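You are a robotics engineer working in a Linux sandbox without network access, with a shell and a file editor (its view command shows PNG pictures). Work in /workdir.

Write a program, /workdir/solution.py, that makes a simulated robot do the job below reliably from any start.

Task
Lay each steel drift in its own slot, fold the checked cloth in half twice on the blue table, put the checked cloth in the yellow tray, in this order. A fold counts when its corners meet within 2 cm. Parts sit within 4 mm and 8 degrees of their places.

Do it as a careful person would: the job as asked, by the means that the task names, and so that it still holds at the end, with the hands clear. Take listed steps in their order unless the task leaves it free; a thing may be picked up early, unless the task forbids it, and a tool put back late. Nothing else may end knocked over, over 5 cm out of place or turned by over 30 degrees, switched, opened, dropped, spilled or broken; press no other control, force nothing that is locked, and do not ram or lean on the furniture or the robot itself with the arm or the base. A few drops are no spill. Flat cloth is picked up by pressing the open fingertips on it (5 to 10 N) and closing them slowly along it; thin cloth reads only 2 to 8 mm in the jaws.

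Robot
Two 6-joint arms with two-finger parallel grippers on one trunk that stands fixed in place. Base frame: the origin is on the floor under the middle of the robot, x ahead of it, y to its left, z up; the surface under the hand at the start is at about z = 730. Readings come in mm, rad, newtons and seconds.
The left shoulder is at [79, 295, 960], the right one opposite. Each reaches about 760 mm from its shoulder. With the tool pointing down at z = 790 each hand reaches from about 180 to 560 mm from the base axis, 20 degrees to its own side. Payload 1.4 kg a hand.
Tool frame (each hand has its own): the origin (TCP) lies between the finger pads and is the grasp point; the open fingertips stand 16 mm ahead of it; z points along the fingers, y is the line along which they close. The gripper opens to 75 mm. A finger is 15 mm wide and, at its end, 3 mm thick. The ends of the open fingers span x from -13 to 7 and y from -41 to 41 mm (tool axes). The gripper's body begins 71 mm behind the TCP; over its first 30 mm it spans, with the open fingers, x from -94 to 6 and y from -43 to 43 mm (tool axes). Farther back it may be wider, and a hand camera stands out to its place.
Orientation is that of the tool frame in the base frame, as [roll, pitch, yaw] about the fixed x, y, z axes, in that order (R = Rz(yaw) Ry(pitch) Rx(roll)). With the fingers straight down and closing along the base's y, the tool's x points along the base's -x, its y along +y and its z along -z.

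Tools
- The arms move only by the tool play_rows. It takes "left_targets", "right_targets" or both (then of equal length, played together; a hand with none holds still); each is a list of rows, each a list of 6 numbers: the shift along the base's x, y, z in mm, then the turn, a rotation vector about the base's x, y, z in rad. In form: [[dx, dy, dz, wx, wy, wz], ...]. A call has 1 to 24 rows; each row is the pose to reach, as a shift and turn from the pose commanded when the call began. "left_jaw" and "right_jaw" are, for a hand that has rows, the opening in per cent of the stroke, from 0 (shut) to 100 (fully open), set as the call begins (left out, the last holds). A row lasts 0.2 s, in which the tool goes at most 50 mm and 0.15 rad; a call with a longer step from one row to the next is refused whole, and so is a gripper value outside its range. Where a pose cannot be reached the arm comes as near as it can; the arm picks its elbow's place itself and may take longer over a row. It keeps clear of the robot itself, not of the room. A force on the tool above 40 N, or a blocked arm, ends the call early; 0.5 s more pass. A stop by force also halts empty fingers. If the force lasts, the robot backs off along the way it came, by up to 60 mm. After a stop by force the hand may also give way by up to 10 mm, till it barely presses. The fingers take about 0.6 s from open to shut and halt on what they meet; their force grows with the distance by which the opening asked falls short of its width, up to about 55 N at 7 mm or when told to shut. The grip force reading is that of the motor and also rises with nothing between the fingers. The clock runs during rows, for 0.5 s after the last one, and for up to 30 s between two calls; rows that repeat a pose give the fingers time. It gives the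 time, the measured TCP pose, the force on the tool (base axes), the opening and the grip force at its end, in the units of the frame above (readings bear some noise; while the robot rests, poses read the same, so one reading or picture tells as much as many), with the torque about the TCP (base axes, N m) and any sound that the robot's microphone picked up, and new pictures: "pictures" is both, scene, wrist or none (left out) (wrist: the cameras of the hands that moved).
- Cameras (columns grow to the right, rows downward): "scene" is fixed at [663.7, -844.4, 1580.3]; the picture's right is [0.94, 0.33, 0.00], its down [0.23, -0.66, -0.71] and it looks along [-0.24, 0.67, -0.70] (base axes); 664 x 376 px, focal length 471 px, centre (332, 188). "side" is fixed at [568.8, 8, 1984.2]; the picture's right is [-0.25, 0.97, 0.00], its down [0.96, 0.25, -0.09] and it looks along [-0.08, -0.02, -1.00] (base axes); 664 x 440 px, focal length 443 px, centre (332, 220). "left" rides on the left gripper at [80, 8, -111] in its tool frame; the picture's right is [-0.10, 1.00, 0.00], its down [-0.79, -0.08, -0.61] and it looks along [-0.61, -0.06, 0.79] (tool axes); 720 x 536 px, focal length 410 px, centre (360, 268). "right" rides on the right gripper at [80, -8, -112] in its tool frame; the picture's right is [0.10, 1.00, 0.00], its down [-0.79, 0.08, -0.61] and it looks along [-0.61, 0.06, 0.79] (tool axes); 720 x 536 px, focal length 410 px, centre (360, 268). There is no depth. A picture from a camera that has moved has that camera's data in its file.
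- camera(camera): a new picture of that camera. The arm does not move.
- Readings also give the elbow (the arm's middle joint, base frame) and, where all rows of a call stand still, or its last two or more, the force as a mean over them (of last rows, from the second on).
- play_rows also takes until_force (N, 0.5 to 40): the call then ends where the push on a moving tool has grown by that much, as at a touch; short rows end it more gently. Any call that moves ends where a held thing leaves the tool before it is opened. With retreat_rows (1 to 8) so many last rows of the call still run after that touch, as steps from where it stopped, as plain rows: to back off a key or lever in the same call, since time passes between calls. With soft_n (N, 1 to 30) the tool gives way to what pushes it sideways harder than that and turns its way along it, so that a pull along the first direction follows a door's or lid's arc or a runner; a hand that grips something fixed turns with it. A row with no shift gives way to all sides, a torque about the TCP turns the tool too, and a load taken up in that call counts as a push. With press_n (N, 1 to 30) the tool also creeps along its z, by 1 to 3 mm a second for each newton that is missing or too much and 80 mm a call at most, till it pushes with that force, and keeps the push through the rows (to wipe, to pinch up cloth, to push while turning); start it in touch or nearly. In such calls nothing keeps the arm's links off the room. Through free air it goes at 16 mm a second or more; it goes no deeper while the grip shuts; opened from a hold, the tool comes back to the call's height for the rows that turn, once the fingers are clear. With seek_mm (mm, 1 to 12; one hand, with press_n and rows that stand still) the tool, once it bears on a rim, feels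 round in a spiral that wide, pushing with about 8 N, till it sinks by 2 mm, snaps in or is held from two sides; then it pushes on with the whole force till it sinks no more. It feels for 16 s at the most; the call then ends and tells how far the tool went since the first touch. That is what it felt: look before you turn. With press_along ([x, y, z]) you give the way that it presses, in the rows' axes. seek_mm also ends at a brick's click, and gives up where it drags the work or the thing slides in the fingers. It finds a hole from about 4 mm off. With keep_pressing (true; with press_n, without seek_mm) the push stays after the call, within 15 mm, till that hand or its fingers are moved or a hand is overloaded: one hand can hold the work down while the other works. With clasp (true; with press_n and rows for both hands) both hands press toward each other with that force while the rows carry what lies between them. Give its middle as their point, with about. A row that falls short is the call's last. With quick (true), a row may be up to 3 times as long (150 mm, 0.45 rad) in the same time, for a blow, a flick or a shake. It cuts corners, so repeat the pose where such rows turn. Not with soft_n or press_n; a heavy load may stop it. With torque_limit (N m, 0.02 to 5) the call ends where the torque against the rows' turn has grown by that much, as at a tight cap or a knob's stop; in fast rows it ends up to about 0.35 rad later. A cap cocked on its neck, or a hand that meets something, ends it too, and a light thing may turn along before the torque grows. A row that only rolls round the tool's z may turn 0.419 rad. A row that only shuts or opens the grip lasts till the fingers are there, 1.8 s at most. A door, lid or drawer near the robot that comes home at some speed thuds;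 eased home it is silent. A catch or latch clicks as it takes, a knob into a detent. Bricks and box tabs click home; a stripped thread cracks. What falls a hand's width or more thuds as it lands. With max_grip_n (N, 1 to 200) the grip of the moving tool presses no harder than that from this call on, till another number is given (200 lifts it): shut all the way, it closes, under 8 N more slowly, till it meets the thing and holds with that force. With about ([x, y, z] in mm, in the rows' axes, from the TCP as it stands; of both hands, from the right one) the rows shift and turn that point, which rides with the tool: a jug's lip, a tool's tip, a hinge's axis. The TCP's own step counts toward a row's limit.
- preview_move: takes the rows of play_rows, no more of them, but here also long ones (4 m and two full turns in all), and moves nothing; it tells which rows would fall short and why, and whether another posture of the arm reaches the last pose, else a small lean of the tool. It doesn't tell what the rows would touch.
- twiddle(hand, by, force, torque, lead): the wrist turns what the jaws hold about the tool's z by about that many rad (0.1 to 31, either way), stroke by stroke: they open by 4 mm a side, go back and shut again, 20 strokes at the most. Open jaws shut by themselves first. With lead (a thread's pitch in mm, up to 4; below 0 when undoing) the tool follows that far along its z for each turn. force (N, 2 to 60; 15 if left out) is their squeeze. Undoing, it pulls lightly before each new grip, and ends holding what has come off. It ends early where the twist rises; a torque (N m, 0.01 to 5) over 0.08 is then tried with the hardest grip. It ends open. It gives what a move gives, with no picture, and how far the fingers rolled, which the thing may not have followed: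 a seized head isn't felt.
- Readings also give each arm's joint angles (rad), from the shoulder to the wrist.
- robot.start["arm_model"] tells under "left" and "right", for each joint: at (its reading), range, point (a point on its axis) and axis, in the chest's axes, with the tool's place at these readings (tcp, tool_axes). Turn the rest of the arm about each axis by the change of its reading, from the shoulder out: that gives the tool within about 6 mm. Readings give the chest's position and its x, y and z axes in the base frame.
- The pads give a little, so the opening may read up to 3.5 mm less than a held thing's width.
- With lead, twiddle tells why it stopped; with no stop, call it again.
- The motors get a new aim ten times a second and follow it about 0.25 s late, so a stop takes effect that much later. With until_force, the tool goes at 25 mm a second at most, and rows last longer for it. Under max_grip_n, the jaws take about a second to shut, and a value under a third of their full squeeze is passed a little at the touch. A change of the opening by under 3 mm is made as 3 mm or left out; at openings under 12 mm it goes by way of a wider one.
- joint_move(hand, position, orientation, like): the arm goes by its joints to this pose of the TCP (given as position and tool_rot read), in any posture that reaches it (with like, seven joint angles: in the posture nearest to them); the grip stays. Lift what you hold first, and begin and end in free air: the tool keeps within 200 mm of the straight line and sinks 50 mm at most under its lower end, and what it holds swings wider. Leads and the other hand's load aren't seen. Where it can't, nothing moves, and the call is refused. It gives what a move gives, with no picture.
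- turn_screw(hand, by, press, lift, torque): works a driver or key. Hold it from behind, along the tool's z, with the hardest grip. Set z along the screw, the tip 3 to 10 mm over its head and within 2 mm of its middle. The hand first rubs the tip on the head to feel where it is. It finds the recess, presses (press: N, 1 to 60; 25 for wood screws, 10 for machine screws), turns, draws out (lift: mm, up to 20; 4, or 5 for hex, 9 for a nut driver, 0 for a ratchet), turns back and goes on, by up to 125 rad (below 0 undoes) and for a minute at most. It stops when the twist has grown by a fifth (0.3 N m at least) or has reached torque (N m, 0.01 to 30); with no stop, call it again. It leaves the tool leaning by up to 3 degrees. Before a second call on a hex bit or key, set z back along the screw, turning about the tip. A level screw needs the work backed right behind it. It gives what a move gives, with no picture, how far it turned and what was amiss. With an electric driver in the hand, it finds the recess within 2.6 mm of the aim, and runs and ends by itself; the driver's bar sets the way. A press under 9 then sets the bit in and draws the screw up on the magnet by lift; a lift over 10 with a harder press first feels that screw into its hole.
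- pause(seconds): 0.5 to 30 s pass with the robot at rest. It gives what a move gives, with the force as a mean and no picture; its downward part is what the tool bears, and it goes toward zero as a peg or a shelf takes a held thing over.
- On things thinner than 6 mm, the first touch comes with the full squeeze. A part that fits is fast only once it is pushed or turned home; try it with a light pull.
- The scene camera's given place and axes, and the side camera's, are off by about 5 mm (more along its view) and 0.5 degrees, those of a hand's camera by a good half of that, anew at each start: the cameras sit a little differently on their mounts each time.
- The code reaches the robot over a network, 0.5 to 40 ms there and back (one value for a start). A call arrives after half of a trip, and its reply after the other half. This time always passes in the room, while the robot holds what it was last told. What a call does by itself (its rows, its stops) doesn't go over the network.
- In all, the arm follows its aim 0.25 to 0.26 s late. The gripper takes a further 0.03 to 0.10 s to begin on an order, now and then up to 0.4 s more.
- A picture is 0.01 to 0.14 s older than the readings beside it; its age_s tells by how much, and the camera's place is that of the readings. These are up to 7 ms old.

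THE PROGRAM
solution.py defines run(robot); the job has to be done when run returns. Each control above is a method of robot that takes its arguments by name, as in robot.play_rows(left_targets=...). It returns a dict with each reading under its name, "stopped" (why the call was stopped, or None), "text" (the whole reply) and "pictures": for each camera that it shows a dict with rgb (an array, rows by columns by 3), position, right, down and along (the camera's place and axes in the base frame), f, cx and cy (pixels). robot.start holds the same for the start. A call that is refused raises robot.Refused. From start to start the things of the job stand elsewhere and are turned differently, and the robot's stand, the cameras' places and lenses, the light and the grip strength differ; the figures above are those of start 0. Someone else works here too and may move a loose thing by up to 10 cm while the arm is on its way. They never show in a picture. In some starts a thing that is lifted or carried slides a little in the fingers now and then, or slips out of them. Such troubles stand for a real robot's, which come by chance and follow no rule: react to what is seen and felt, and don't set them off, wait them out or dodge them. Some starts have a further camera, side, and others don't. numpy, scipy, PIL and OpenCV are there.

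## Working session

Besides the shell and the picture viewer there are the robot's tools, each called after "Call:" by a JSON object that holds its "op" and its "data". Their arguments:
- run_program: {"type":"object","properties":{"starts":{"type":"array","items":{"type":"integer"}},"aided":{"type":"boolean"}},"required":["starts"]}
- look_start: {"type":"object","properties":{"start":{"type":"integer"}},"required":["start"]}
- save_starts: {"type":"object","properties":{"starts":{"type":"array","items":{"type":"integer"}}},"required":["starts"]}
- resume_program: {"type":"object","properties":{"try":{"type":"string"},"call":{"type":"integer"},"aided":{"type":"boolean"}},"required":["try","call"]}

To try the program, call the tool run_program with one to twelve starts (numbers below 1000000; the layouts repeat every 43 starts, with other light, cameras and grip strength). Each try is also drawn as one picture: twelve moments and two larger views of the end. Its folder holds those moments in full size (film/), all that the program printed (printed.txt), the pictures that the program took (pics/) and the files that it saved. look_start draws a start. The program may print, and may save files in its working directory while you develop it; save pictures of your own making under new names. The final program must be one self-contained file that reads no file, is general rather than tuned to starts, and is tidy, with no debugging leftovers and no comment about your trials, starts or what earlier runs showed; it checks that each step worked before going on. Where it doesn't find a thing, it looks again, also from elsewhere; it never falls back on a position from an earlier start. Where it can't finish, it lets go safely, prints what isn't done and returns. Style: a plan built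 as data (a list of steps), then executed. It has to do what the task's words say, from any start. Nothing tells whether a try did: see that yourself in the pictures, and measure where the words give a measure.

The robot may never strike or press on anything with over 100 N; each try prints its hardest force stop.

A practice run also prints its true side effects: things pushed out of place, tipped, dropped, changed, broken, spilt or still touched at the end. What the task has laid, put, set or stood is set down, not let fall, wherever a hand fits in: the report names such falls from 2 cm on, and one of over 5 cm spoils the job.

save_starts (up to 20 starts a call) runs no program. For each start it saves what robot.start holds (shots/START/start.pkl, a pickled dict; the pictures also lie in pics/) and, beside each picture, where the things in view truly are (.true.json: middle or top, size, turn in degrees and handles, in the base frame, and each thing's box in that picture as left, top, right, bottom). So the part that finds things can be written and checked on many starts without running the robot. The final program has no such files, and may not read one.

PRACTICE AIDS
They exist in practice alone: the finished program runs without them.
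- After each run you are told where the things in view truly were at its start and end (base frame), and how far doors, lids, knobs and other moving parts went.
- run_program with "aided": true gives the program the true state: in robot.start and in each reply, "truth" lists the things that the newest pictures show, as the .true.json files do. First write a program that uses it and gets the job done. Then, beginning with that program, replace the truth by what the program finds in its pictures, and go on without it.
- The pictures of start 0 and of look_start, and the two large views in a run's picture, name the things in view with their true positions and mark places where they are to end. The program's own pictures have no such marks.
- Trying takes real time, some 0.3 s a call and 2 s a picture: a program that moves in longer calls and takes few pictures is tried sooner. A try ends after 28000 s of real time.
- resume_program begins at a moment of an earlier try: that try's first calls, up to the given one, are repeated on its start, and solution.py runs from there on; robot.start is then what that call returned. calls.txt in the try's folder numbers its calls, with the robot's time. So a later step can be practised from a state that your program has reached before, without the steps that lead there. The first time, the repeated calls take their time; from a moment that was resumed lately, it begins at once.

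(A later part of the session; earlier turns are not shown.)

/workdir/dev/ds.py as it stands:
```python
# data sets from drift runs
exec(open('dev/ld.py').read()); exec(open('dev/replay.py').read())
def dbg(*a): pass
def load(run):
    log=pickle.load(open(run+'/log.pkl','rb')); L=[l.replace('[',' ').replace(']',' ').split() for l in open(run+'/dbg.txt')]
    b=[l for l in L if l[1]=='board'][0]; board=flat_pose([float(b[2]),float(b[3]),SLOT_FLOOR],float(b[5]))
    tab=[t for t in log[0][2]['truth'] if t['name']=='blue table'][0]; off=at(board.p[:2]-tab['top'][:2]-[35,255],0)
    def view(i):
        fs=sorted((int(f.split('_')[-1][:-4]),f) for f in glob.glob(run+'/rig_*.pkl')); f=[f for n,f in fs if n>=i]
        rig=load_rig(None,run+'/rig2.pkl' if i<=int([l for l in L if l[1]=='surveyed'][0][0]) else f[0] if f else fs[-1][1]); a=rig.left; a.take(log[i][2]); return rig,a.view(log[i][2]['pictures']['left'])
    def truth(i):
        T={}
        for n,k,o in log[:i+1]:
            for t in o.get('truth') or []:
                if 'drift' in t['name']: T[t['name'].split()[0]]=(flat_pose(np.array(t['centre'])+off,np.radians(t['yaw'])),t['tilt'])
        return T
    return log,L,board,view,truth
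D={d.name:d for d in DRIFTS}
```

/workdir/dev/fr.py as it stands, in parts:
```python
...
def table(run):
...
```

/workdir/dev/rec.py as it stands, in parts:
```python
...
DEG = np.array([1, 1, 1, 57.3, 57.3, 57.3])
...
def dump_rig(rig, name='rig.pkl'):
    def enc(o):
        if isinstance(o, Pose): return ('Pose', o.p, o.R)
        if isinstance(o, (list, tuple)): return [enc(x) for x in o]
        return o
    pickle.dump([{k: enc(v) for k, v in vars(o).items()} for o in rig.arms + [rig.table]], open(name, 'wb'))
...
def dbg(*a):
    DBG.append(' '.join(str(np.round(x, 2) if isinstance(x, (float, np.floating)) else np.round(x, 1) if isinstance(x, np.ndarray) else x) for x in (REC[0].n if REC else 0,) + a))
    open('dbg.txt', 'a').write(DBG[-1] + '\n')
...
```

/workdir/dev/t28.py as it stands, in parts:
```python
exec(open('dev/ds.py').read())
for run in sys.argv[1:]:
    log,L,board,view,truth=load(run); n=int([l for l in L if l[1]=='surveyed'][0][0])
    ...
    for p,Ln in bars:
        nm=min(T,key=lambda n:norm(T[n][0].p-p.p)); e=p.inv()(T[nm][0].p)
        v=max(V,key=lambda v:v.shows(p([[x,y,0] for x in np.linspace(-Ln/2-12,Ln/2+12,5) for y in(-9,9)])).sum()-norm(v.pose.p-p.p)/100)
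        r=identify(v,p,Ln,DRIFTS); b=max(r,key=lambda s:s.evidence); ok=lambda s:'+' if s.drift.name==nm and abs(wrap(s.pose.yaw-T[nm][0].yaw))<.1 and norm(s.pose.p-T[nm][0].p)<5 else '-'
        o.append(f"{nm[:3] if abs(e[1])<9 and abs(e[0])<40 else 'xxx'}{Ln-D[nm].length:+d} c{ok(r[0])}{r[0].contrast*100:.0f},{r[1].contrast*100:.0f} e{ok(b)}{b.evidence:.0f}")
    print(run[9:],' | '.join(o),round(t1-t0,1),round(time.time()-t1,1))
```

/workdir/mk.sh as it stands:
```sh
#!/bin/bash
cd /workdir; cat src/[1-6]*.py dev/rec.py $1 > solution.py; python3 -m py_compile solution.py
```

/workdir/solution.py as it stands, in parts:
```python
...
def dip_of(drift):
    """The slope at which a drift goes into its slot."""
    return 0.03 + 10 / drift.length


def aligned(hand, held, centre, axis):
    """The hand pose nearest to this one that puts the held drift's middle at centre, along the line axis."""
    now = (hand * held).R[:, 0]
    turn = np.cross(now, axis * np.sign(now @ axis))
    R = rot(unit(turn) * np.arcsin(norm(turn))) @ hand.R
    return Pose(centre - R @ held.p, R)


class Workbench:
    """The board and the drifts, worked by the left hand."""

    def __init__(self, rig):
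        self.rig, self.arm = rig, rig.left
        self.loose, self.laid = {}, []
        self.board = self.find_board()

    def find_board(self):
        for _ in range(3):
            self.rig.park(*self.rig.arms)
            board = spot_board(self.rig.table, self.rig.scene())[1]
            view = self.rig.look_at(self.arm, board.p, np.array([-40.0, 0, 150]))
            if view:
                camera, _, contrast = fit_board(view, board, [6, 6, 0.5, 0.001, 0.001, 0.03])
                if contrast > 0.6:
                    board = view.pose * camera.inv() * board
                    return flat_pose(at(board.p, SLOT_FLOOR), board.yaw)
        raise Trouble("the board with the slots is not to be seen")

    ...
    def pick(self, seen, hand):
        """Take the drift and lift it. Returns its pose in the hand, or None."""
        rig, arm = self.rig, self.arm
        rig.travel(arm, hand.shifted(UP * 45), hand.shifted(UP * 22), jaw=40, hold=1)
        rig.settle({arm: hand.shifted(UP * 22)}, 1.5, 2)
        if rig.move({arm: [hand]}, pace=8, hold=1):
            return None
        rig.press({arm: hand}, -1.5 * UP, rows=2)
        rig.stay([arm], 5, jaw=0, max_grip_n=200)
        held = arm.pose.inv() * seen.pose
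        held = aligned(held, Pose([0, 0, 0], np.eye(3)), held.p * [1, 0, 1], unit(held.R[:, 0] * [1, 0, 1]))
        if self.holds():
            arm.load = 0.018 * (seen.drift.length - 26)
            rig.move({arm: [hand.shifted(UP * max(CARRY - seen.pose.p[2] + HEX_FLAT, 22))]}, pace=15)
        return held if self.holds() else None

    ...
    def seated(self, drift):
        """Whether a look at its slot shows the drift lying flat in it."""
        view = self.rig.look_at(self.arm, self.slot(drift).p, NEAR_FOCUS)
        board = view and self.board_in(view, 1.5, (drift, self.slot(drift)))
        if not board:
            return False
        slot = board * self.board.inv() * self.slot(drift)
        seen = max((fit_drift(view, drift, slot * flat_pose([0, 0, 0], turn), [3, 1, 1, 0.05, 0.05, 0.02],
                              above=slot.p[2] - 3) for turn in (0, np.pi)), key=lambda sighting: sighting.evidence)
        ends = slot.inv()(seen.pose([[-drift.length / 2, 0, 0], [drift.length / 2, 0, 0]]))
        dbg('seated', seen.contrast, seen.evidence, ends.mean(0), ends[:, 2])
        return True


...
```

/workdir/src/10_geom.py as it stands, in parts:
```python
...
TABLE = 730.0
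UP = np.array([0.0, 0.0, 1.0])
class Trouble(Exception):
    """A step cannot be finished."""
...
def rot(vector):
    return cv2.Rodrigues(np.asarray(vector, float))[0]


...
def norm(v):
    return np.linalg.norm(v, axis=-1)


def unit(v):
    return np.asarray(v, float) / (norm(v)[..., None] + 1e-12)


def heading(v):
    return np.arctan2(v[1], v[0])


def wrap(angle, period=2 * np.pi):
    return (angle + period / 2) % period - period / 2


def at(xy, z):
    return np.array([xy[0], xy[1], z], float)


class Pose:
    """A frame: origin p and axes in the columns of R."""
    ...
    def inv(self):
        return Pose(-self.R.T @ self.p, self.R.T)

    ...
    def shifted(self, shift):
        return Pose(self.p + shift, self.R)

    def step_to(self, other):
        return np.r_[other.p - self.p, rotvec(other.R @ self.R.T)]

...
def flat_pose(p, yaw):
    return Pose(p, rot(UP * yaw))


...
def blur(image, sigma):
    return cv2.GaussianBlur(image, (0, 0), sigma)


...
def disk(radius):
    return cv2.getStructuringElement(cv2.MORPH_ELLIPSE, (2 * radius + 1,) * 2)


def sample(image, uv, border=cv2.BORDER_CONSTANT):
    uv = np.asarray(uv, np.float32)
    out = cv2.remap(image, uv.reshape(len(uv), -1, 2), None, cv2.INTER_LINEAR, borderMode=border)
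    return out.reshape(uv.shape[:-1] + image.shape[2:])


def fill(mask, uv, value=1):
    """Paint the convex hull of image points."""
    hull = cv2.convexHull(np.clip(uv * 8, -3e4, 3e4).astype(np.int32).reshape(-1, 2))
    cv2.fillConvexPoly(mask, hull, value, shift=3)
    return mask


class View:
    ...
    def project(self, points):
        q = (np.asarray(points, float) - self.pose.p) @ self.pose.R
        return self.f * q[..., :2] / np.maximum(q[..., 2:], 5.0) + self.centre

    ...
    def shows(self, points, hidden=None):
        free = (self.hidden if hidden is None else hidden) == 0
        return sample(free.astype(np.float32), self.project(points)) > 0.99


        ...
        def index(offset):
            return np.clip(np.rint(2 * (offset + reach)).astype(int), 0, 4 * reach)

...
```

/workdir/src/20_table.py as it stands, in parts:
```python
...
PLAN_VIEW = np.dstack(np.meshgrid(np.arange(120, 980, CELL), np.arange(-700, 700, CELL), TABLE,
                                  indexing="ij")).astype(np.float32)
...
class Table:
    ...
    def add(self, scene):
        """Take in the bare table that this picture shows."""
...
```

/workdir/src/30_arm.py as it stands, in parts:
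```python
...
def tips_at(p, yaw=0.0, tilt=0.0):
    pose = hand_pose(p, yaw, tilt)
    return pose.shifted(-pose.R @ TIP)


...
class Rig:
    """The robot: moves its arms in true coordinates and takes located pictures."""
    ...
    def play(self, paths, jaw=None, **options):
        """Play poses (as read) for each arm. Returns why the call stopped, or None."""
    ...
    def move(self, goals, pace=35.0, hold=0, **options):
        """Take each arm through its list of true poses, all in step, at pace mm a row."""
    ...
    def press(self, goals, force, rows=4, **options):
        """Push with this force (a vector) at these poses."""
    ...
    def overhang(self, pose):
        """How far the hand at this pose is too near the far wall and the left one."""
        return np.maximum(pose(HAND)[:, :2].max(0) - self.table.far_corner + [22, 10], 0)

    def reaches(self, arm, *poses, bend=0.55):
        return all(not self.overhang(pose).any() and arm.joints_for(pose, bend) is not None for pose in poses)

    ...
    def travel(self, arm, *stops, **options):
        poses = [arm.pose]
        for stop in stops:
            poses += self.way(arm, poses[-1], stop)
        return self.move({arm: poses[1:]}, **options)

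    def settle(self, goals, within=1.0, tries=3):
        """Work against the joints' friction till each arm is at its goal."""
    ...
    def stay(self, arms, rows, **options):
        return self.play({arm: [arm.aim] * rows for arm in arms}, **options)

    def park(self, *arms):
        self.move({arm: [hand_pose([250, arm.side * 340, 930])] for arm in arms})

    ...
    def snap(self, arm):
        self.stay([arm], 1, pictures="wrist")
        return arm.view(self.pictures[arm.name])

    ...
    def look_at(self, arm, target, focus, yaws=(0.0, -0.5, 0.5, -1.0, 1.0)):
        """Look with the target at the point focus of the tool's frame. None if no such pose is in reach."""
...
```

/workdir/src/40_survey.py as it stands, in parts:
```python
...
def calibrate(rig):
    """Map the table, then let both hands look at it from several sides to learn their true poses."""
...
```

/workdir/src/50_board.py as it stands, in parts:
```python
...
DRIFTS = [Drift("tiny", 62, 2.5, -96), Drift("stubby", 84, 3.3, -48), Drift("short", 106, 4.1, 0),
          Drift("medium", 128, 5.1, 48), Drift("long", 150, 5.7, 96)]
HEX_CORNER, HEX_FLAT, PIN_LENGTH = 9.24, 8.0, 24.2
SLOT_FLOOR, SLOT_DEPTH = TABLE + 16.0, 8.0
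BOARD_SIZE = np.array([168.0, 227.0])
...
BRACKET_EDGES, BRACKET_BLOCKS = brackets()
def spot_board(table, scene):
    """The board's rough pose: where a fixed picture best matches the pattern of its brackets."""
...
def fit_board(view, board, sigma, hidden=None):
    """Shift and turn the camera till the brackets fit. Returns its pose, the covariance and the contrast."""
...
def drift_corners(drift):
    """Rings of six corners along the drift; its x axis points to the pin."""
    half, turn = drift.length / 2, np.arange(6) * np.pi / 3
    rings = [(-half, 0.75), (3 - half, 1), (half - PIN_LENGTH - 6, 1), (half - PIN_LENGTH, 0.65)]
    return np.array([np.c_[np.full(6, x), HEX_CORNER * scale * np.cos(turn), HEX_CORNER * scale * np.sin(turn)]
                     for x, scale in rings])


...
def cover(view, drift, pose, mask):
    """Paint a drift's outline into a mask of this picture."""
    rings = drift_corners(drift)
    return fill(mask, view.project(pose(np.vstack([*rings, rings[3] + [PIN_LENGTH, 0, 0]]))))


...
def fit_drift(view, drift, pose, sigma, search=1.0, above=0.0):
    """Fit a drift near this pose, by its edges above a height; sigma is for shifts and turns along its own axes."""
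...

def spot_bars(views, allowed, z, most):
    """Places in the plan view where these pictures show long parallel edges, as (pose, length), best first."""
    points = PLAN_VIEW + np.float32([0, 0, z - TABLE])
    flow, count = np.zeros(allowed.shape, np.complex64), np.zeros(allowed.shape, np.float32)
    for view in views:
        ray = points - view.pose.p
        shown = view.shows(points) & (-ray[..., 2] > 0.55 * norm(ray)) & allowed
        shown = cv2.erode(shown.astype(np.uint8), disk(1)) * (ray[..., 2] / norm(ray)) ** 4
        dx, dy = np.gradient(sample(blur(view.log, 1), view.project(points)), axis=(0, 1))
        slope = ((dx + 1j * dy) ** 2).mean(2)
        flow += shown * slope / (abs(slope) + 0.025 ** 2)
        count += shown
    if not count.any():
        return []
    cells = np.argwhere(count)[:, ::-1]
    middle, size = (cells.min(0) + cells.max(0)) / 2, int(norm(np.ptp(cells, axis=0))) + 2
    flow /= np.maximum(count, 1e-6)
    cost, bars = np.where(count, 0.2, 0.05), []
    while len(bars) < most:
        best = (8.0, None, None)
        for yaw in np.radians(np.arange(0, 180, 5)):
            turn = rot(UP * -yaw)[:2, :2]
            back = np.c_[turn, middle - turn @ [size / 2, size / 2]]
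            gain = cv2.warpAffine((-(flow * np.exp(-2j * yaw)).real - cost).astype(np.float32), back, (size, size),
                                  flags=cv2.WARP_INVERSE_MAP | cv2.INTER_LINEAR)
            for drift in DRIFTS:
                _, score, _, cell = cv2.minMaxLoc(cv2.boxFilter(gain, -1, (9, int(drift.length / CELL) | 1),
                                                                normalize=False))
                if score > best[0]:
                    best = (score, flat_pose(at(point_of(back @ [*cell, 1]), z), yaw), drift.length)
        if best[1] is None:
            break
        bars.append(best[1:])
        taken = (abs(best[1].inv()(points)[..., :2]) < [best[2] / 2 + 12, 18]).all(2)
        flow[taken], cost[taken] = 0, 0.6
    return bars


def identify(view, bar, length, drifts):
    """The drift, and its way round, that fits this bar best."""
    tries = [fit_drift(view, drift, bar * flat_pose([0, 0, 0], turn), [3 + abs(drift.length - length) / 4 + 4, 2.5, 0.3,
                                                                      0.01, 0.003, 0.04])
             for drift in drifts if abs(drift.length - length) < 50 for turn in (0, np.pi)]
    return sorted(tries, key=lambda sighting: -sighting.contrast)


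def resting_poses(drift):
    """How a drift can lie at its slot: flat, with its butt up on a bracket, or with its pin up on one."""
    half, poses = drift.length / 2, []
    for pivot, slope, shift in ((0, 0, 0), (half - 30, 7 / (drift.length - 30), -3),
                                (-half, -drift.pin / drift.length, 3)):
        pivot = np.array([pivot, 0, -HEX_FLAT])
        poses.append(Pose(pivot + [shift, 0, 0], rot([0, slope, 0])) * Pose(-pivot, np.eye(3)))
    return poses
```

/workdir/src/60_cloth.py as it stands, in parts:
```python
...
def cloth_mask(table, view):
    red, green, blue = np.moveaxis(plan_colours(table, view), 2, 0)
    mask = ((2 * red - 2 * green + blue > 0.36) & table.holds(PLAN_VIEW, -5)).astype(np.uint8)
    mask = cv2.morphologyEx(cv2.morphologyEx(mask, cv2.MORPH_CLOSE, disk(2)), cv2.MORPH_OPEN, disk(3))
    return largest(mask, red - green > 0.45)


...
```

View /workdir/dev/m1.png

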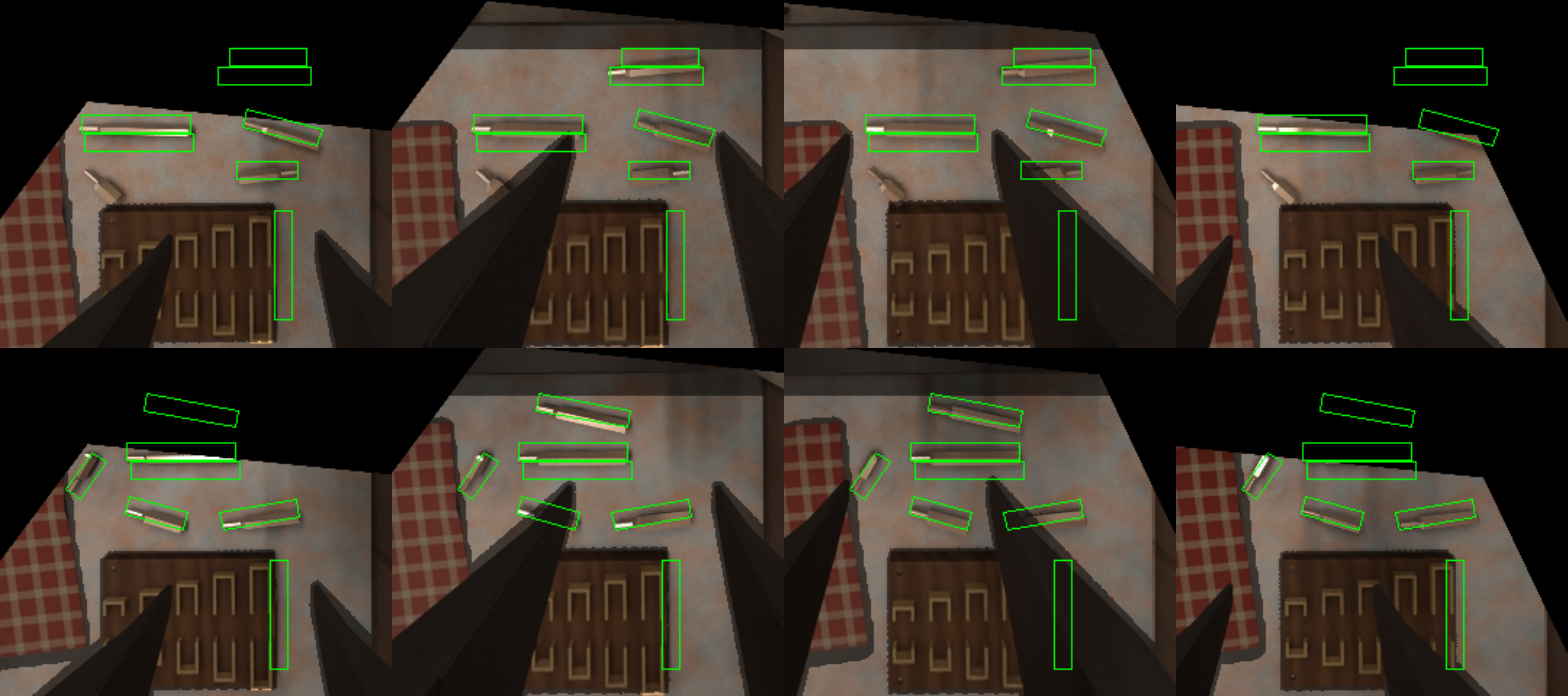

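```bash
cd /workdir; python3 - <<'E'
s=open('src/50_board.py').read()
old=s[s.index('        dx, dy = np.gradient(sample(blur(view.log, 1)'):s.index('        count += shown')]
new='''        down, right = np.gradient(view.log - blur(view.log, 2.5), axis=(0, 1))
        uu, uv, vv = (sample(blur((a * b).mean(2), 1.2), view.project(points))
                      for a, b in ((right, right), (right, down), (down, down)))
        u, v = np.moveaxis(np.add(*(np.gradient(view.project(points), axis=k) * 1j ** k for k in (0, 1))), 2, 0)
        slope = 2 * (uu * u * u + 2 * uv * u * v + vv * v * v) / (abs(u) ** 2 + abs(v) ** 2 + 1e-9)
        flow += shown * slope / (abs(slope) + SHARP ** 2)
'''
s=s.replace(old,new).replace("[best[2] / 2 + 12, 18]","[best[2] / 2 + 12, 22]").replace("+ 4, 2.5, 0.3,","+ 4, 3.5, 0.3,").replace("-sighting.contrast)","-sighting.evidence)").replace("def spot_bars","SHARP = 0.012\n\n\ndef spot_bars")
open('src/50_board.py','w').write(s)
s=open('dev/t28.py').read()
s=s.replace("nm=min(T,key=lambda n:norm(T[n][0].p-p.p)); e=p.inv()(T[nm][0].p)","nm=min(T,key=lambda n:norm(T[n][0].p-p.p)); e=p.inv()(T[nm][0].p)")
old=s[s.index('        o.append(f"'):s.index('    print(')]
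s=s.replace(old,'''        o.append(f"{nm[:3]+'%+d,%d,%d'%(Ln-D[nm].length,e[0],e[1]) if abs(e[1])<15 and abs(e[0])<40 else 'x'} {ok(b)}{b.contrast*100:.0f}/{b.evidence/b.drift.length:.1f}")\n''')
s=s.replace("round(t1-t0,1),round(time.time()-t1,1)","(rig.table.near_corner-board.p[:2]+[325,755]).astype(int)").replace("for run in sys.argv[1:]:","SHARP=float(sys.argv[1])\nfor run in sys.argv[2:]:")
open('dev/t28.py','w').write(s)
E
for k in .008 .016; do python3 dev/t28.py $k runs/020_start0 runs/021_start* runs/022_start{12,27,37}; done
```

```text
start0 lon+0,-2,1 +64/1.7 | sho+0,0,2 +64/1.6 | med+0,-1,-7 +59/1.3 | stu+0,0,0 +60/1.3 | x -0/0.0 | tin+0,3,1 +63/1.5 | x -17/-0.9 [5 7]
start15 med+0,-2,1 +61/1.3 | sho+0,0,-1 +64/1.5 | stu+0,-4,-3 +59/1.1 | tin+0,1,-9 +66/1.7 | x -0/0.0 | x -32/-0.1 | x -0/0.0 [8 7]
start21 lon+0,0,-5 +53/1.1 | med+0,-4,0 +63/1.2 | sho+0,0,1 +58/1.3 | stu+0,2,-2 +57/0.9 | tin+0,-3,0 +61/1.4 | x -0/0.0 | x -28/-0.3 [2 5]
start33 lon+0,2,1 +56/1.0 | med+0,-3,-4 +63/1.5 | stu+0,-3,3 +65/1.6 | sho-22,-6,0 +64/1.4 | x -36/0.2 | tin+0,1,0 +56/1.1 | x -0/0.0 [3 8]
start12 lon+0,4,1 +65/1.6 | med+0,1,0 +64/1.4 | sho+0,0,0 +62/1.4 | x -75/0.4 | x -15/-1.0 | x -18/-0.9 | stu+0,-1,-5 +60/1.3 [13 10]
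start27 lon+0,4,0 +65/1.6 | med+0,4,2 +64/1.6 | sho+0,3,-3 +65/1.4 | stu+0,4,3 +62/1.4 | x -42/0.8 | x -0/0.0 | x -45/0.8 [11 11]
start37 lon+0,2,3 +66/1.6 | med+0,5,1 +69/1.7 | sho+0,4,2 +66/1.6 | x -17/-0.9 | x -21/-0.8 | x -17/-0.9 | x -17/-1.0 [8 8]
start0 lon+0,-2,1 +64/1.7 | sho+0,0,2 +64/1.6 | med+0,-1,-5 +59/1.3 | stu+0,0,0 +60/1.3 | tin+0,3,1 +63/1.5 | x -0/0.0 | x -33/-0.1 [5 7]
start15 med+0,-2,1 +61/1.3 | sho+0,2,0 +64/1.5 | stu+0,-4,-3 +59/1.1 | tin+0,1,-7 +66/1.7 | x -0/0.0 | x -0/0.0 | x -40/0.0 [8 7]
start21 med+0,-6,0 +63/1.2 | lon+0,4,-5 +54/1.1 | sho+0,2,1 +58/1.3 | stu+0,2,-2 +57/0.9 | tin+0,-4,1 +61/1.4 | x -0/0.0 [2 5]
start33 lon+0,2,1 +56/1.0 | med+0,-5,-4 +63/1.5 | stu+0,-3,3 +65/1.6 | sho-22,-6,0 +64/1.4 | tin+0,1,0 +56/1.1 | x -34/0.1 | x -0/0.0 [3 8]
start12 lon+0,4,1 +65/1.6 | med+0,3,0 +64/1.4 | sho+0,0,0 +62/1.4 | tin+0,1,-3 -62/0.9 | x -0/0.0 | stu+0,-1,-5 +60/1.3 | x -36/0.0 [13 10]
start27 lon+0,4,0 +65/1.6 | med+0,4,2 +64/1.6 | sho+0,3,-5 +65/1.4 | stu+0,6,3 +63/1.4 | x -42/0.8 | x -45/0.8 | tin+0,5,0 +66/1.5 [11 11]
start37 lon+0,2,3 +66/1.6 | med+0,5,1 +69/1.7 | sho+0,4,2 +66/1.6 | tin+0,3,0 +65/1.5 | stu+0,-2,0 +64/1.4 | x -0/0.0 | x -39/0.2 [8 8]
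```

```bash
cd /workdir; python3 - <<'E'
s=open('src/50_board.py').read()
s=s.replace("SHARP = 0.012\n\n\ndef spot_bars(views, allowed, z, most):","def spot_bars(views, allowed, z):").replace("SHARP ** 2","0.018 ** 2")
s=s.replace('''    if not count.any():
        return []
''','''    if not count.any():
        return
''').replace('''    cost, bars = np.where(count, 0.2, 0.05), []
    while len(bars) < most:''','''    cost = np.where(count, 0.2, 0.05)
    for _ in range(20):''').replace('''            break
        bars.append(best[1:])
''','''            return
        yield best[1:]
''').replace("        flow[taken], cost[taken] = 0, 0.6\n    return bars\n","        flow[taken], cost[taken] = 0, 0.6\n")
old=s[s.index('def identify'):s.index('def resting_poses')]
new='''def identify(view, bar, length, drifts):
    """The drift, and its way round, that fits this bar best; None if none fits."""
    loose = [0.3, 0.01, 0.003] if bar.p[2] < TABLE + HEX_FLAT + 2 else [3, 0.2, 0.08]
    tries = [fit_drift(view, drift, bar * flat_pose([0, 0, 0], turn),
                       [7 + abs(drift.length - length) / 4, 3.5, *loose, 0.04])
             for drift in drifts if abs(drift.length - length) < 50 for turn in (0, np.pi)]
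    seen = max(tries, key=lambda sighting: sighting.evidence, default=None)
    return seen if seen and seen.contrast > 0.46 and seen.evidence > 0.55 * seen.drift.length else None


'''
s=s.replace(old,new); open('src/50_board.py','w').write(s)
s=open('src/30_arm.py').read(); s=s.replace("+ [22, 10], 0)","+ [22, 18], 0)"); open('src/30_arm.py','w').write(s)
E
cat > src/55_drifts.py <<'E'


# ---------------------------------------------------------------- handling the drifts

NEAR_FOCUS, MID_FOCUS, FAR_FOCUS = np.array([[-24.0, 0, 94], [-40, 0, 150], [-45, 0, 220]])
CARRY = TABLE + 42


def dip_of(drift):
    """The slope at which a drift goes into its slot."""
    return 0.01 + 15 / drift.length


def spine(drift, pose, count=7):
    return pose(np.linspace(-0.5, 0.5, count)[:, None] * [drift.length, 0, 0])


def aligned(hand, held, centre, axis):
    """The hand pose nearest to this one that puts the held drift's middle at centre, along the line axis."""
    now = (hand * held).R[:, 0]
    turn = np.cross(now, axis * np.sign(now @ axis))
    R = rot(unit(turn) * np.arcsin(norm(turn))) @ hand.R
    return Pose(centre - R @ held.p, R)


class Workbench:
    """The board and the drifts, worked by the left hand."""

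    def __init__(self, rig):
        self.rig, self.arm = rig, rig.left
        self.loose, self.laid = {}, []
        self.board = self.cloth = None

    def find_board(self):
        for focus in (MID_FOCUS, FAR_FOCUS, NEAR_FOCUS):
            self.rig.park(*self.rig.arms)
            scene = self.rig.scene()
            self.cloth = cv2.dilate(cloth_mask(self.rig.table, scene).astype(np.uint8), disk(5)) > 0
            board = spot_board(self.rig.table, scene)[1]
            view = self.rig.look_at(self.arm, board.p, focus)
            if view:
                camera, _, contrast = fit_board(view, board, [6, 6, 0.5, 0.001, 0.001, 0.03])
                if contrast > 0.55:
                    board = view.pose * camera.inv() * board
                    self.board = flat_pose(at(board.p, SLOT_FLOOR), board.yaw)
                    return
        raise Trouble("the board with the slots is not to be seen")

    def slot(self, drift):
        return self.board * flat_pose([0, drift.slot, HEX_FLAT], 0)

    def without_laid(self, view):
        view = copy.copy(view)
        view.hidden = view.hidden.copy()
        for drift in self.laid:
            cover(view, drift, self.slot(drift), view.hidden)
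        return view

    def slot_in(self, view, drift, pose, spread):
        """The slot of a drift that is at this pose, where the picture shows it; None if it does not."""
        hidden = cv2.dilate(cover(view, drift, pose, self.without_laid(view).hidden), disk(2))
        camera, _, contrast = fit_board(view, self.board, np.repeat([2.5, 0.008], 3) * spread, hidden)
        return view.pose * camera.inv() * self.slot(drift) if contrast > 0.55 else None

    def survey(self, effort):
        """Look over the left part of the table for loose drifts; with more effort from elsewhere and farther round."""
        rig, table = self.rig, self.rig.table
        corner = np.array([table.near_corner[0], table.far_corner[1]])
        spots = [corner + spot for spot in ((200, -170), (60, -160), (60, -320), (200, -330))]
        spots += [self.board.p[:2] + [0, y] for y in (-70, 70)] * (effort > 0)
        spots += [corner + (x, -480) for x in (220, 80)] * (effort > 1)
        yaws = np.roll([0.0, -0.6, 0.6], -effort)
        views = [rig.look_at(self.arm, at(spot, TABLE), MID_FOCUS if effort % 2 else FAR_FOCUS, yaws) for spot in spots]
        views = [self.without_laid(view) for view in views if view]
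        top = table.holds(PLAN_VIEW, -25) & (PLAN_VIEW[..., :2] < table.far_corner - 18).all(2)
        on_board = (abs(self.board.inv()(PLAN_VIEW)[..., :2]) < BOARD_SIZE / 2 + 25).all(2)
        box = [[[x, y, z] for x in (-87, 87) for y in (-117, 117) for z in (-16, 1)]]
        self.loose = {}
        for allowed, z, solids in ((top & ~self.cloth, TABLE, box), (on_board, SLOT_FLOOR + 4, BRACKET_BLOCKS),
                                   (self.cloth & (effort > 0), TABLE + 1, box)):
            masked = [self.without_laid(view) for view in views]
            for view in masked:
                for solid in view.project(self.board(solids)):
                    fill(view.hidden, solid)
                view.hidden = cv2.dilate(view.hidden, disk(1))
            for bar, length in spot_bars(masked, allowed, z + HEX_FLAT):
                if len(self.loose) + len(self.laid) == len(DRIFTS) and all(
                        seen.evidence > seen.drift.length for seen in self.loose.values()):
                    return
                around = bar([[x, y, 0] for x in np.linspace(-length / 2 - 12, length / 2 + 12, 5) for y in (-9, 9)])
                view = max(views, key=lambda view: view.shows(around).sum() - norm(view.pose.p - bar.p) / 100)
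                self.note(identify(view, bar, length, [drift for drift in DRIFTS if drift not in self.laid]))

    def note(self, seen):
        if seen and seen.evidence > getattr(self.loose.get(seen.drift), "evidence", 0):
            self.loose[seen.drift] = seen

    def find(self, drift):
        """The drift as a close look shows it just now."""
        for effort in range(-1, 4):
            if effort >= 0:
                self.survey(effort)
                dbg('survey', effort, [(d.name, round(s.evidence / d.length, 1)) for d, s in self.loose.items()])
            if drift in self.loose:
                pose = self.loose.pop(drift).pose
                yaws = sorted(wrap(pose.yaw + np.array([0, np.pi])), key=abs)
                view = self.rig.look_at(self.arm, pose.p, NEAR_FOCUS,
                                        [yaw + turn for turn in (0, -0.4, 0.4, 1.2, -1.2) for yaw in yaws])
                seen = view and identify(self.without_laid(view), flat_pose(pose.p, pose.yaw), drift.length,
                                         [other for other in DRIFTS if other not in self.laid])
                dbg('hover', drift.name, seen and (seen.drift.name, round(seen.contrast, 2), round(seen.evidence / seen.drift.length, 1)))
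                if seen and seen.drift is drift:
                    return seen
                self.note(seen)
        raise Trouble(f"the {drift.name} drift is not to be found")

    def slot_tilts(self, drift):
        """Tilts at which the hand may take this drift so as to reach its slot."""
        slot = self.slot(drift)
        return [tilt - dip_of(drift) for tilt in np.arange(0.35, 0.82, 0.05) if self.rig.reaches(
            self.arm, tips_at(slot.p + [6, 0, 20], wrap(slot.yaw, np.pi), tilt), bend=0.75)][:4]

    def grasp(self, pose, tilts, skews=(0.0,)):
        """A hand pose that takes a drift lying at this pose, by choice with its butt toward the camera."""
        point = pose([-5, 0, 0])
        for skew in skews:
            for yaw in pose.yaw + skew + np.array([0, np.pi]):
                for tilt in tilts:
                    hand = tips_at(at(point, max(point[2] - HEX_FLAT, TABLE) + 6 * abs(np.sin(tilt))), yaw, tilt)
                    if self.rig.reaches(self.arm, hand, hand.shifted(UP * 45)):
                        return hand
        return None

    def holds(self):
        return 9 < self.arm.opening < 24

    def pick(self, seen, hand):
        """Take the drift and lift it. Returns its pose in the hand, or None."""
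        rig, arm = self.rig, self.arm
        rig.travel(arm, hand.shifted(UP * 45), hand.shifted(UP * 22), jaw=40, hold=1)
        rig.settle({arm: hand.shifted(UP * 22)}, 1.5, 2)
        rig.move({arm: [hand]}, pace=8, hold=1)
        rig.press({arm: hand}, -1.5 * UP, rows=2)
        if arm.pose.p[2] > hand.p[2] + 6:
            return None
        rig.stay([arm], 5, jaw=0, max_grip_n=200)
        if not self.holds():
            return None
        held = arm.pose.inv() * seen.pose
        held = aligned(held, flat_pose([0, 0, 0], 0), held.p * [1, 0, 1], unit(held.R[:, 0] * [1, 0, 1]))
        arm.load = 0.018 * (seen.drift.length - 26)
        rig.move({arm: [hand.shifted(UP * max(CARRY + HEX_FLAT - seen.pose.p[2], 22))]}, pace=15)
        return held if self.holds() else None

    def let_go(self):
        arm = self.arm
        arm.load = 0.0
        self.rig.play({arm: [arm.read] * 2})
        self.rig.stay([arm], 4, jaw=max(30, arm.opening + 8))
        self.rig.move({arm: [arm.pose.shifted(UP * np.clip(TABLE + 75 - arm.pose.p[2], 10, 50))]}, pace=12)

    def set_down(self, pose):
        """Carry what is held to where the hand has this pose, and stand it on the table."""
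        self.rig.travel(self.arm, pose.shifted(UP * (CARRY - TABLE)), pace=25)
        if self.holds():
            self.rig.move({self.arm: [pose]}, pace=8)
            self.rig.press({self.arm: pose}, -1.5 * UP, rows=2)

    def turn_round(self, seen):
        """Move a drift that lies awkwardly to a free place where it can be taken for its slot."""
        drift, table = seen.drift, self.rig.table
        hand = self.grasp(seen.pose, (0.2, 0.1, 0.3, 0.0, 0.4, -0.1, 0.5, 0.6, -0.2, -0.3), (0, 0.2, -0.2, 0.45, -0.45))
        if hand is None:
            raise Trouble(f"the {drift.name} drift is out of reach")
        others = np.vstack([spine(other, s.pose) for other, s in self.loose.items()]
                           + [PLAN_VIEW[self.cloth][::20], self.board(BRACKET_BLOCKS[:, 0])])
        places = [flat_pose([table.near_corner[0] + x, table.far_corner[1] - y, TABLE + HEX_FLAT], yaw)
                  for x in (90, 130, 170) for y in range(130, 380, 40) for yaw in (0, -0.7, 0.7, -1.4, 1.4)]
        tilts = self.slot_tilts(drift)
        for place in sorted(places, key=lambda place: -min(norm(spine(drift, place)[:, None] - others).min(), 70)):
            turn = place.yaw - heading(-hand.R[:, 0])
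            lying = flat_pose(place.p, seen.pose.yaw + turn)
            goal = lying * flat_pose(seen.pose.p, seen.pose.yaw).inv() * hand
            if self.rig.reaches(self.arm, goal, goal.shifted(UP * 45)) and self.grasp(lying, tilts):
                if self.pick(seen, hand):
                    self.set_down(goal)
                    self.loose[drift] = seen._replace(pose=lying)
                return self.let_go()
        raise Trouble(f"there is no room to turn the {drift.name} drift")

    def insert(self, drift, held):
        """Carry the held drift to its slot, dip its near end in and draw it to the slot's end."""
        rig, arm, slot = self.rig, self.arm, self.slot(drift)
        hand = flat_pose([0, 0, 0], wrap(slot.yaw, np.pi) - heading(-arm.pose.R[:, 0])) * arm.pose
        ahead, dip = np.sign(slot.R[0, 0]), dip_of(drift)

        def goal(along, lift):
            sloped = aligned(hand, held, slot([ahead * along, 0, 0]), slot.R @ [ahead * np.cos(dip), 0, np.sin(dip)])
            tip = (sloped * held)([drift.length / 2, 0, 0])[2] - drift.pin
            lowest = min((sloped * held)(drift_corners(drift))[..., 2].min(), tip)
            return sloped.shifted(UP * (slot.p[2] - HEX_FLAT + lift - lowest))

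        above = goal(6, CARRY - SLOT_FLOOR - 3)
        if not rig.reaches(arm, above, goal(5, 0), bend=0.4):
            return False
        rig.travel(arm, above, pace=25, hold=2)
        for spread in (1, 2, 3):
            if not self.holds():
                return False
            view = rig.snap(arm)
            seen = max((fit_drift(view, drift, arm.pose * held * Pose([0, 0, 0], rot([roll, 0, 0])),
                                  [3, 0.5, 1.5, 0.1, 0.04, 0.01], spread) for roll in (0, np.pi / 6)),
                       key=lambda sighting: sighting.evidence)
            found = self.slot_in(view, drift, seen.pose, spread)
            dbg('ins', drift.name, seen.contrast, bool(found), (arm.pose * held).step_to(seen.pose) * DEG)
            slot = found or slot
            if found and seen.contrast > 0.42:
                held = arm.pose.inv() * seen.pose
                break
        if not rig.reaches(arm, goal(5, 10), goal(5, 0), bend=0.35):
            return False
        rig.move({arm: [goal(5, 10), goal(5, 0)]}, pace=5, hold=1)
        for along, pull, weight in ((4, 0, 2), (-1.4, 4, 1.5), (-1.4, 5, 0.5)):
            if self.holds():
                rig.press({arm: goal(along, 0)}, slot.R @ [-ahead * pull, 0, -weight], rows=3)
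        return True

    def seated(self, drift):
        """Whether a look at its slot shows the drift lying flat in it."""
        if drift in self.laid:
            self.laid.remove(drift)
        for yaws in ((0, -0.4, 0.4), (0.5, -0.5, 0)):
            view = self.rig.look_at(self.arm, self.slot(drift).p, NEAR_FOCUS, yaws)
            slot = view and self.slot_in(view, drift, self.slot(drift), 1.5)
            if not slot:
                continue
            fits = [fit_drift(view, drift, slot * flat_pose([0, 0, 0], turn) * pose,
                              [3.5 if pose.p.any() else 1.5, 1, 0.02, 0.002, 0.0002, 0.015], above=slot.p[2] - 1)
                    for pose in resting_poses(drift) for turn in (0, np.pi)]
            flat, best = (max(some, key=lambda sighting: sighting.contrast) for some in (fits[:2], fits))
            dbg('seated', drift.name, flat.contrast, best.contrast, slot.inv()(flat.pose.p))
            if flat.contrast > max(0.55, best.contrast - 0.015) and norm(flat.pose.p - slot.p) < 3.2:
                self.laid.append(drift)
                return True
        if slot and best.contrast > 0.5:
            self.loose[drift] = best
        return False

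    def lay(self, drift, insist):
        """Get this drift into its slot. Unless told to insist, leave one that lies awkwardly for later."""
        if drift in self.laid and self.seated(drift):
            return
        for _ in range(8 if insist else 3):
            seen = self.find(drift)
            hand = self.grasp(seen.pose, self.slot_tilts(drift))
            if hand is None and not insist:
                self.loose[drift] = seen
                return
            if hand is None:
                self.turn_round(seen)
                continue
            held = self.pick(seen, hand)
            dbg('picked', bool(held), self.arm.opening)
            inserted = held and self.insert(drift, held)
            if held and not inserted and self.holds():
                self.set_down(hand)
            self.let_go()
            if inserted and self.seated(drift):
                return
        if insist:
            raise Trouble(f"the {drift.name} drift will not go into its slot")
E
cat > dev/e16.py <<'E'
def go(R):
    rig = Rig(R); calibrate(rig); dump_rig(rig); B = Workbench(rig); B.find_board(); dbg('board', B.board.p, B.board.yaw)
    for insist in (False, True):
        for d in DRIFTS[::-1]: B.lay(d, insist)
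    rig.park(*rig.arms); dump_rig(rig, 'rig2.pkl'); dbg('done')
E
./mk.sh dev/e16.py
```

```text
(no output)
```

Call:
{"op": "run_program", "data": {"starts": [3,0,37,32,28,20]}}

```text
start 3: the program ran to its end; ended at 464 s after 254 calls; force stops 0; side effects: none; picture: runs/024_start3/film.png
truly, at the start (base frame, mm): long drift middle [367.0, 248.0, 738.0], turned 93.0 degrees; medium drift middle [320.0, 302.0, 738.0], turned -84.0 degrees; short drift middle [415.0, 275.0, 738.0], turned -85.0 degrees; stubby drift middle [533.0, 467.0, 738.0], turned -60.0 degrees; tiny drift middle [438.0, 168.0, 738.0], turned -88.0 degrees; checked cloth middle [435.0, -31.0, 731.0], its own corners [[257.0, 101.0, 731.0], [307.0, -211.0, 731.0], [617.0, -162.0, 731.0], [568.0, 150.0, 731.0]], 100% lying open; blue table top [545.0, 35.0, 730.0], turned -90.0 degrees; yellow tray top [479.0, -329.0, 734.0], turned -90.0 degrees; yellow tray middle [479.0, -329.0, 745.0], turned -90.0 degrees
truly, at the end (base frame, mm): long drift middle [579.0, 385.0, 754.0], turned 0.0 degrees; medium drift middle [579.0, 337.0, 754.0], turned 0.0 degrees; short drift middle [579.0, 291.0, 754.0], turned 0.0 degrees; stubby drift middle [579.0, 242.0, 754.0], turned 180.0 degrees; tiny drift middle [579.0, 193.0, 754.0], turned 0.0 degrees; checked cloth middle [435.0, -31.0, 731.0], its own corners [[257.0, 101.0, 731.0], [307.0, -211.0, 731.0], [617.0, -162.0, 731.0], [568.0, 150.0, 731.0]], 100% lying open; blue table top [545.0, 35.0, 730.0], turned -90.0 degrees; yellow tray top [479.0, -329.0, 734.0], turned -90.0 degrees; yellow tray middle [479.0, -329.0, 745.0], turned -90.0 degrees

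start 0: the program ran to its end; ended at 256 s after 156 calls; force stops 0; side effects: none; picture: runs/024_start0/film.png
truly, at the start (base frame, mm): long drift middle [384.0, 187.0, 738.0], turned 103.0 degrees; medium drift middle [362.0, 377.0, 738.0], turned -97.0 degrees; short drift middle [303.0, 168.0, 738.0], turned 123.0 degrees; stubby drift middle [432.0, 330.0, 738.0], turned -136.0 degrees; tiny drift middle [458.0, 145.0, 738.0], turned -45.0 degrees; checked cloth middle [493.0, -95.0, 731.0], its own corners [[316.0, 38.0, 731.0], [361.0, -270.0, 731.0], [673.0, -228.0, 731.0], [628.0, 84.0, 731.0]], 100% lying open; blue table top [545.0, -15.0, 730.0], turned -90.0 degrees; yellow tray top [422.0, -390.0, 734.0], turned -96.0 degrees; yellow tray middle [422.0, -390.0, 745.0], turned -96.0 degrees
truly, at the end (base frame, mm): long drift middle [579.0, 336.0, 754.0], turned -180.0 degrees; medium drift middle [579.0, 288.0, 754.0], turned 179.0 degrees; short drift middle [579.0, 240.0, 754.0], turned 179.0 degrees; stubby drift middle [579.0, 192.0, 754.0], turned 180.0 degrees; tiny drift middle [579.0, 144.0, 754.0], turned -1.0 degrees; checked cloth middle [493.0, -95.0, 731.0], its own corners [[316.0, 38.0, 731.0], [361.0, -270.0, 731.0], [673.0, -228.0, 731.0], [628.0, 84.0, 731.0]], 100% lying open; blue table top [545.0, -15.0, 730.0], turned -90.0 degrees; yellow tray top [422.0, -390.0, 734.0], turned -96.0 degrees; yellow tray middle [422.0, -390.0, 745.0], turned -96.0 degrees

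start 37: the program crashed; ended at 132 s after 60 calls; force stops 0; side effects: none; picture: runs/024_start37/film.png
truly, at the start (base frame, mm): long drift middle [307.0, 204.0, 738.0], turned -99.0 degrees; medium drift middle [254.0, 330.0, 738.0], turned -92.0 degrees; short drift middle [357.0, 181.0, 738.0], turned -93.0 degrees; stubby drift middle [358.0, 428.0, 738.0], turned 146.0 degrees; tiny drift middle [397.0, 316.0, 738.0], turned -91.0 degrees; checked cloth middle [402.0, -37.0, 731.0], its own corners [[225.0, 96.0, 731.0], [272.0, -216.0, 731.0], [583.0, -170.0, 731.0], [536.0, 142.0, 731.0]], 100% lying open; blue table top [495.0, 35.0, 730.0], turned -90.0 degrees; yellow tray top [476.0, -342.0, 734.0], turned -84.0 degrees
truly, at the end (base frame, mm): long drift middle [529.0, 385.0, 754.0], turned 0.0 degrees; medium drift middle [254.0, 330.0, 738.0], turned -92.0 degrees; short drift middle [357.0, 181.0, 738.0], turned -93.0 degrees; stubby drift middle [358.0, 428.0, 738.0], turned 146.0 degrees; tiny drift middle [397.0, 316.0, 738.0], turned -91.0 degrees; checked cloth middle [402.0, -37.0, 731.0], its own corners [[225.0, 96.0, 731.0], [272.0, -216.0, 731.0], [583.0, -170.0, 731.0], [536.0, 142.0, 731.0]], 100% lying open; blue table top [495.0, 35.0, 730.0], turned -90.0 degrees; yellow tray top [476.0, -342.0, 734.0], turned -84.0 degrees; yellow tray middle [476.0, -342.0, 745.0], turned -84.0 degrees
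  REACH 59
Traceback (most recent call last):
  File "solution.py", line 1275, in run
    try: go(R)
         ~~^^^
  File "solution.py", line 1280, in go
    for d in DRIFTS[::-1]: B.lay(d, insist)
                           ~~~~~^^^^^^^^^^^
  File "solution.py", line 1157, in lay
    held = self.pick(seen, hand)
  File "solution.py", line 1035, in pick
    rig.travel(arm, hand.shifted(UP * 45), hand.shifted(UP * 22), jaw=40, hold=1)
    ~~~~~~~~~~^^^^^^^^^^^^^^^^^^^^^^^^^^^^^^^^^^^^^^^^^^^^^^^^^^^^^^^^^^^^^^^^^^^
  File "solution.py", line 622, in travel
    return self.move({arm: poses[1:]}, **options)
           ~~~~~~~~~^^^^^^^^^^^^^^^^^^^^^^^^^^^^^
  File "solution.py", line 581, in move
    return self.play({arm: path + path[-1:] * hold for arm, path in paths.items()}, **options)
           ~~~~~~~~~^^^^^^^^^^^^^^^^^^^^^^^^^^^^^^^^^^^^^^^^^^^^^^^^^^^^^^^^^^^^^^^^^^^^^^^^^^
  File "solution.py", line 544, in play
    reply = self.robot.play_rows(**rows, **options)
  File "solution.py", line 1235, in f
    o = getattr(s.r, name)(**k); s.log.append((name, k, o)); s.note(o)
Refused: row 1 steps farther than a row can; nothing moved

start 32: the program ran to its end; ended at 395 s after 232 calls; force stops 2, the hardest at 40 N; side effects: none; picture: runs/024_start32/film.png
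truly, at the start (base frame, mm): long drift middle [406.0, 164.0, 738.0], turned -97.0 degrees; medium drift middle [332.0, 238.0, 738.0], turned 65.0 degrees; short drift middle [466.0, 117.0, 738.0], turned 96.0 degrees; stubby drift middle [489.0, 288.0, 738.0], turned -65.0 degrees; tiny drift middle [514.0, 145.0, 738.0], turned -92.0 degrees; checked cloth middle [485.0, -137.0, 731.0], its own corners [[312.0, 2.0, 731.0], [349.0, -312.0, 731.0], [661.0, -276.0, 731.0], [626.0, 38.0, 731.0]], 100% lying open; blue table top [595.0, -65.0, 730.0], turned -90.0 degrees; yellow tray top [566.0, -421.0, 734.0], turned -89.0 degrees
truly, at the end (base frame, mm): long drift middle [629.0, 287.0, 754.0], turned 0.0 degrees; medium drift middle [629.0, 239.0, 754.0], turned 0.0 degrees; short drift middle [629.0, 190.0, 754.0], turned 179.0 degrees; stubby drift middle [629.0, 141.0, 754.0], turned 0.0 degrees; tiny drift middle [629.0, 93.0, 754.0], turned 0.0 degrees; checked cloth middle [485.0, -137.0, 731.0], its own corners [[312.0, 2.0, 731.0], [349.0, -312.0, 731.0], [661.0, -276.0, 731.0], [626.0, 38.0, 731.0]], 100% lying open; blue table top [595.0, -65.0, 730.0], turned -90.0 degrees; yellow tray top [566.0, -421.0, 734.0], turned -89.0 degrees; yellow tray middle [566.0, -421.0, 745.0], turned -89.0 degrees; door middle [-149.0, 472.0, 999.0], turned to 0.0 degrees (shut 0.0, open 100.0)
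truly, parts that move: door turns from 0 (shut) to 100 (open) degrees: 0 at the start, 0 to 0 on the way, 0 at the end
  STOP 61 stopped in row 5 (left hand): the force on the tool passed its limit at 40 N (the readings are from after the stop); the commanded pose is now the measured one
  STOP 149 stopped in row 4 (left hand): the held thing left the tool; the commanded pose is now the measured one
  STOP 208 stopped in row 7 (left hand): the force on the tool passed its limit at 40 N (the readings are from after the stop); the commanded pose is now the measured one

start 28: the program ran to its end; ended at 328 s after 179 calls; force stops 0; side effects: none; picture: runs/024_start28/film.png
truly, at the start (base frame, mm): long drift middle [372.0, 280.0, 738.0], turned -92.0 degrees; medium drift middle [300.0, 247.0, 738.0], turned 84.0 degrees; short drift middle [368.0, 124.0, 738.0], turned -106.0 degrees; stubby drift middle [507.0, 406.0, 738.0], turned -40.0 degrees; tiny drift middle [451.0, 133.0, 738.0], turned -75.0 degrees; checked cloth middle [473.0, -68.0, 731.0], its own corners [[305.0, 78.0, 731.0], [329.0, -237.0, 731.0], [642.0, -214.0, 731.0], [619.0, 101.0, 731.0]], 100% lying open; blue table top [545.0, -15.0, 730.0], turned -90.0 degrees; yellow tray top [530.0, -381.0, 734.0], turned -86.0 degrees
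truly, at the end (base frame, mm): long drift middle [579.0, 336.0, 754.0], turned 0.0 degrees; medium drift middle [579.0, 289.0, 754.0], turned 0.0 degrees; short drift middle [579.0, 240.0, 754.0], turned -1.0 degrees; stubby drift middle [579.0, 193.0, 754.0], turned 0.0 degrees; tiny drift middle [580.0, 144.0, 754.0], turned -1.0 degrees; checked cloth middle [473.0, -68.0, 731.0], its own corners [[305.0, 78.0, 731.0], [329.0, -237.0, 731.0], [642.0, -214.0, 731.0], [619.0, 101.0, 731.0]], 100% lying open; blue table top [545.0, -15.0, 730.0], turned -90.0 degrees; yellow tray top [530.0, -381.0, 734.0], turned -86.0 degrees; yellow tray middle [530.0, -381.0, 745.0], turned -86.0 degrees

start 20: the program crashed; ended at 661 s after 379 calls; force stops 0; side effects: none; picture: runs/024_start20/film.png
truly, at the start (base frame, mm): long drift middle [435.0, 348.0, 738.0], turned -90.0 degrees; medium drift middle [336.0, 382.0, 738.0], turned -89.0 degrees; short drift middle [396.0, 190.0, 738.0], turned 171.0 degrees; stubby drift middle [479.0, 509.0, 738.0], turned 40.0 degrees; tiny drift middle [482.0, 251.0, 738.0], turned 84.0 degrees; checked cloth middle [485.0, 15.0, 731.0], its own corners [[312.0, 153.0, 731.0], [350.0, -160.0, 731.0], [662.0, -123.0, 731.0], [625.0, 191.0, 731.0]], 100% lying open; blue table top [545.0, 85.0, 730.0], turned -90.0 degrees; yellow tray top [602.0, -293.0, 734.0], turned -91.0 degrees
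truly, at the end (base frame, mm): long drift middle [579.0, 435.0, 754.0], turned 0.0 degrees; medium drift middle [579.0, 387.0, 754.0], turned 0.0 degrees; short drift middle [579.0, 339.0, 754.0], turned 180.0 degrees; stubby drift middle [579.0, 291.0, 754.0], turned 0.0 degrees; tiny drift middle [482.0, 251.0, 738.0], turned 84.0 degrees; checked cloth middle [485.0, 15.0, 731.0], its own corners [[312.0, 153.0, 731.0], [350.0, -160.0, 731.0], [662.0, -123.0, 731.0], [625.0, 191.0, 731.0]], 100% lying open; blue table top [545.0, 85.0, 730.0], turned -90.0 degrees; yellow tray top [602.0, -293.0, 734.0], turned -91.0 degrees; yellow tray middle [602.0, -293.0, 745.0], turned -91.0 degrees
Traceback (most recent call last):
  File "solution.py", line 1275, in run
    try: go(R)
         ~~^^^
  File "solution.py", line 1280, in go
    for d in DRIFTS[::-1]: B.lay(d, insist)
                           ~~~~~^^^^^^^^^^^
  File "solution.py", line 1166, in lay
    raise Trouble(f"the {drift.name} drift will not go into its slot")
<run_path>.Trouble: the tiny drift will not go into its slot
```

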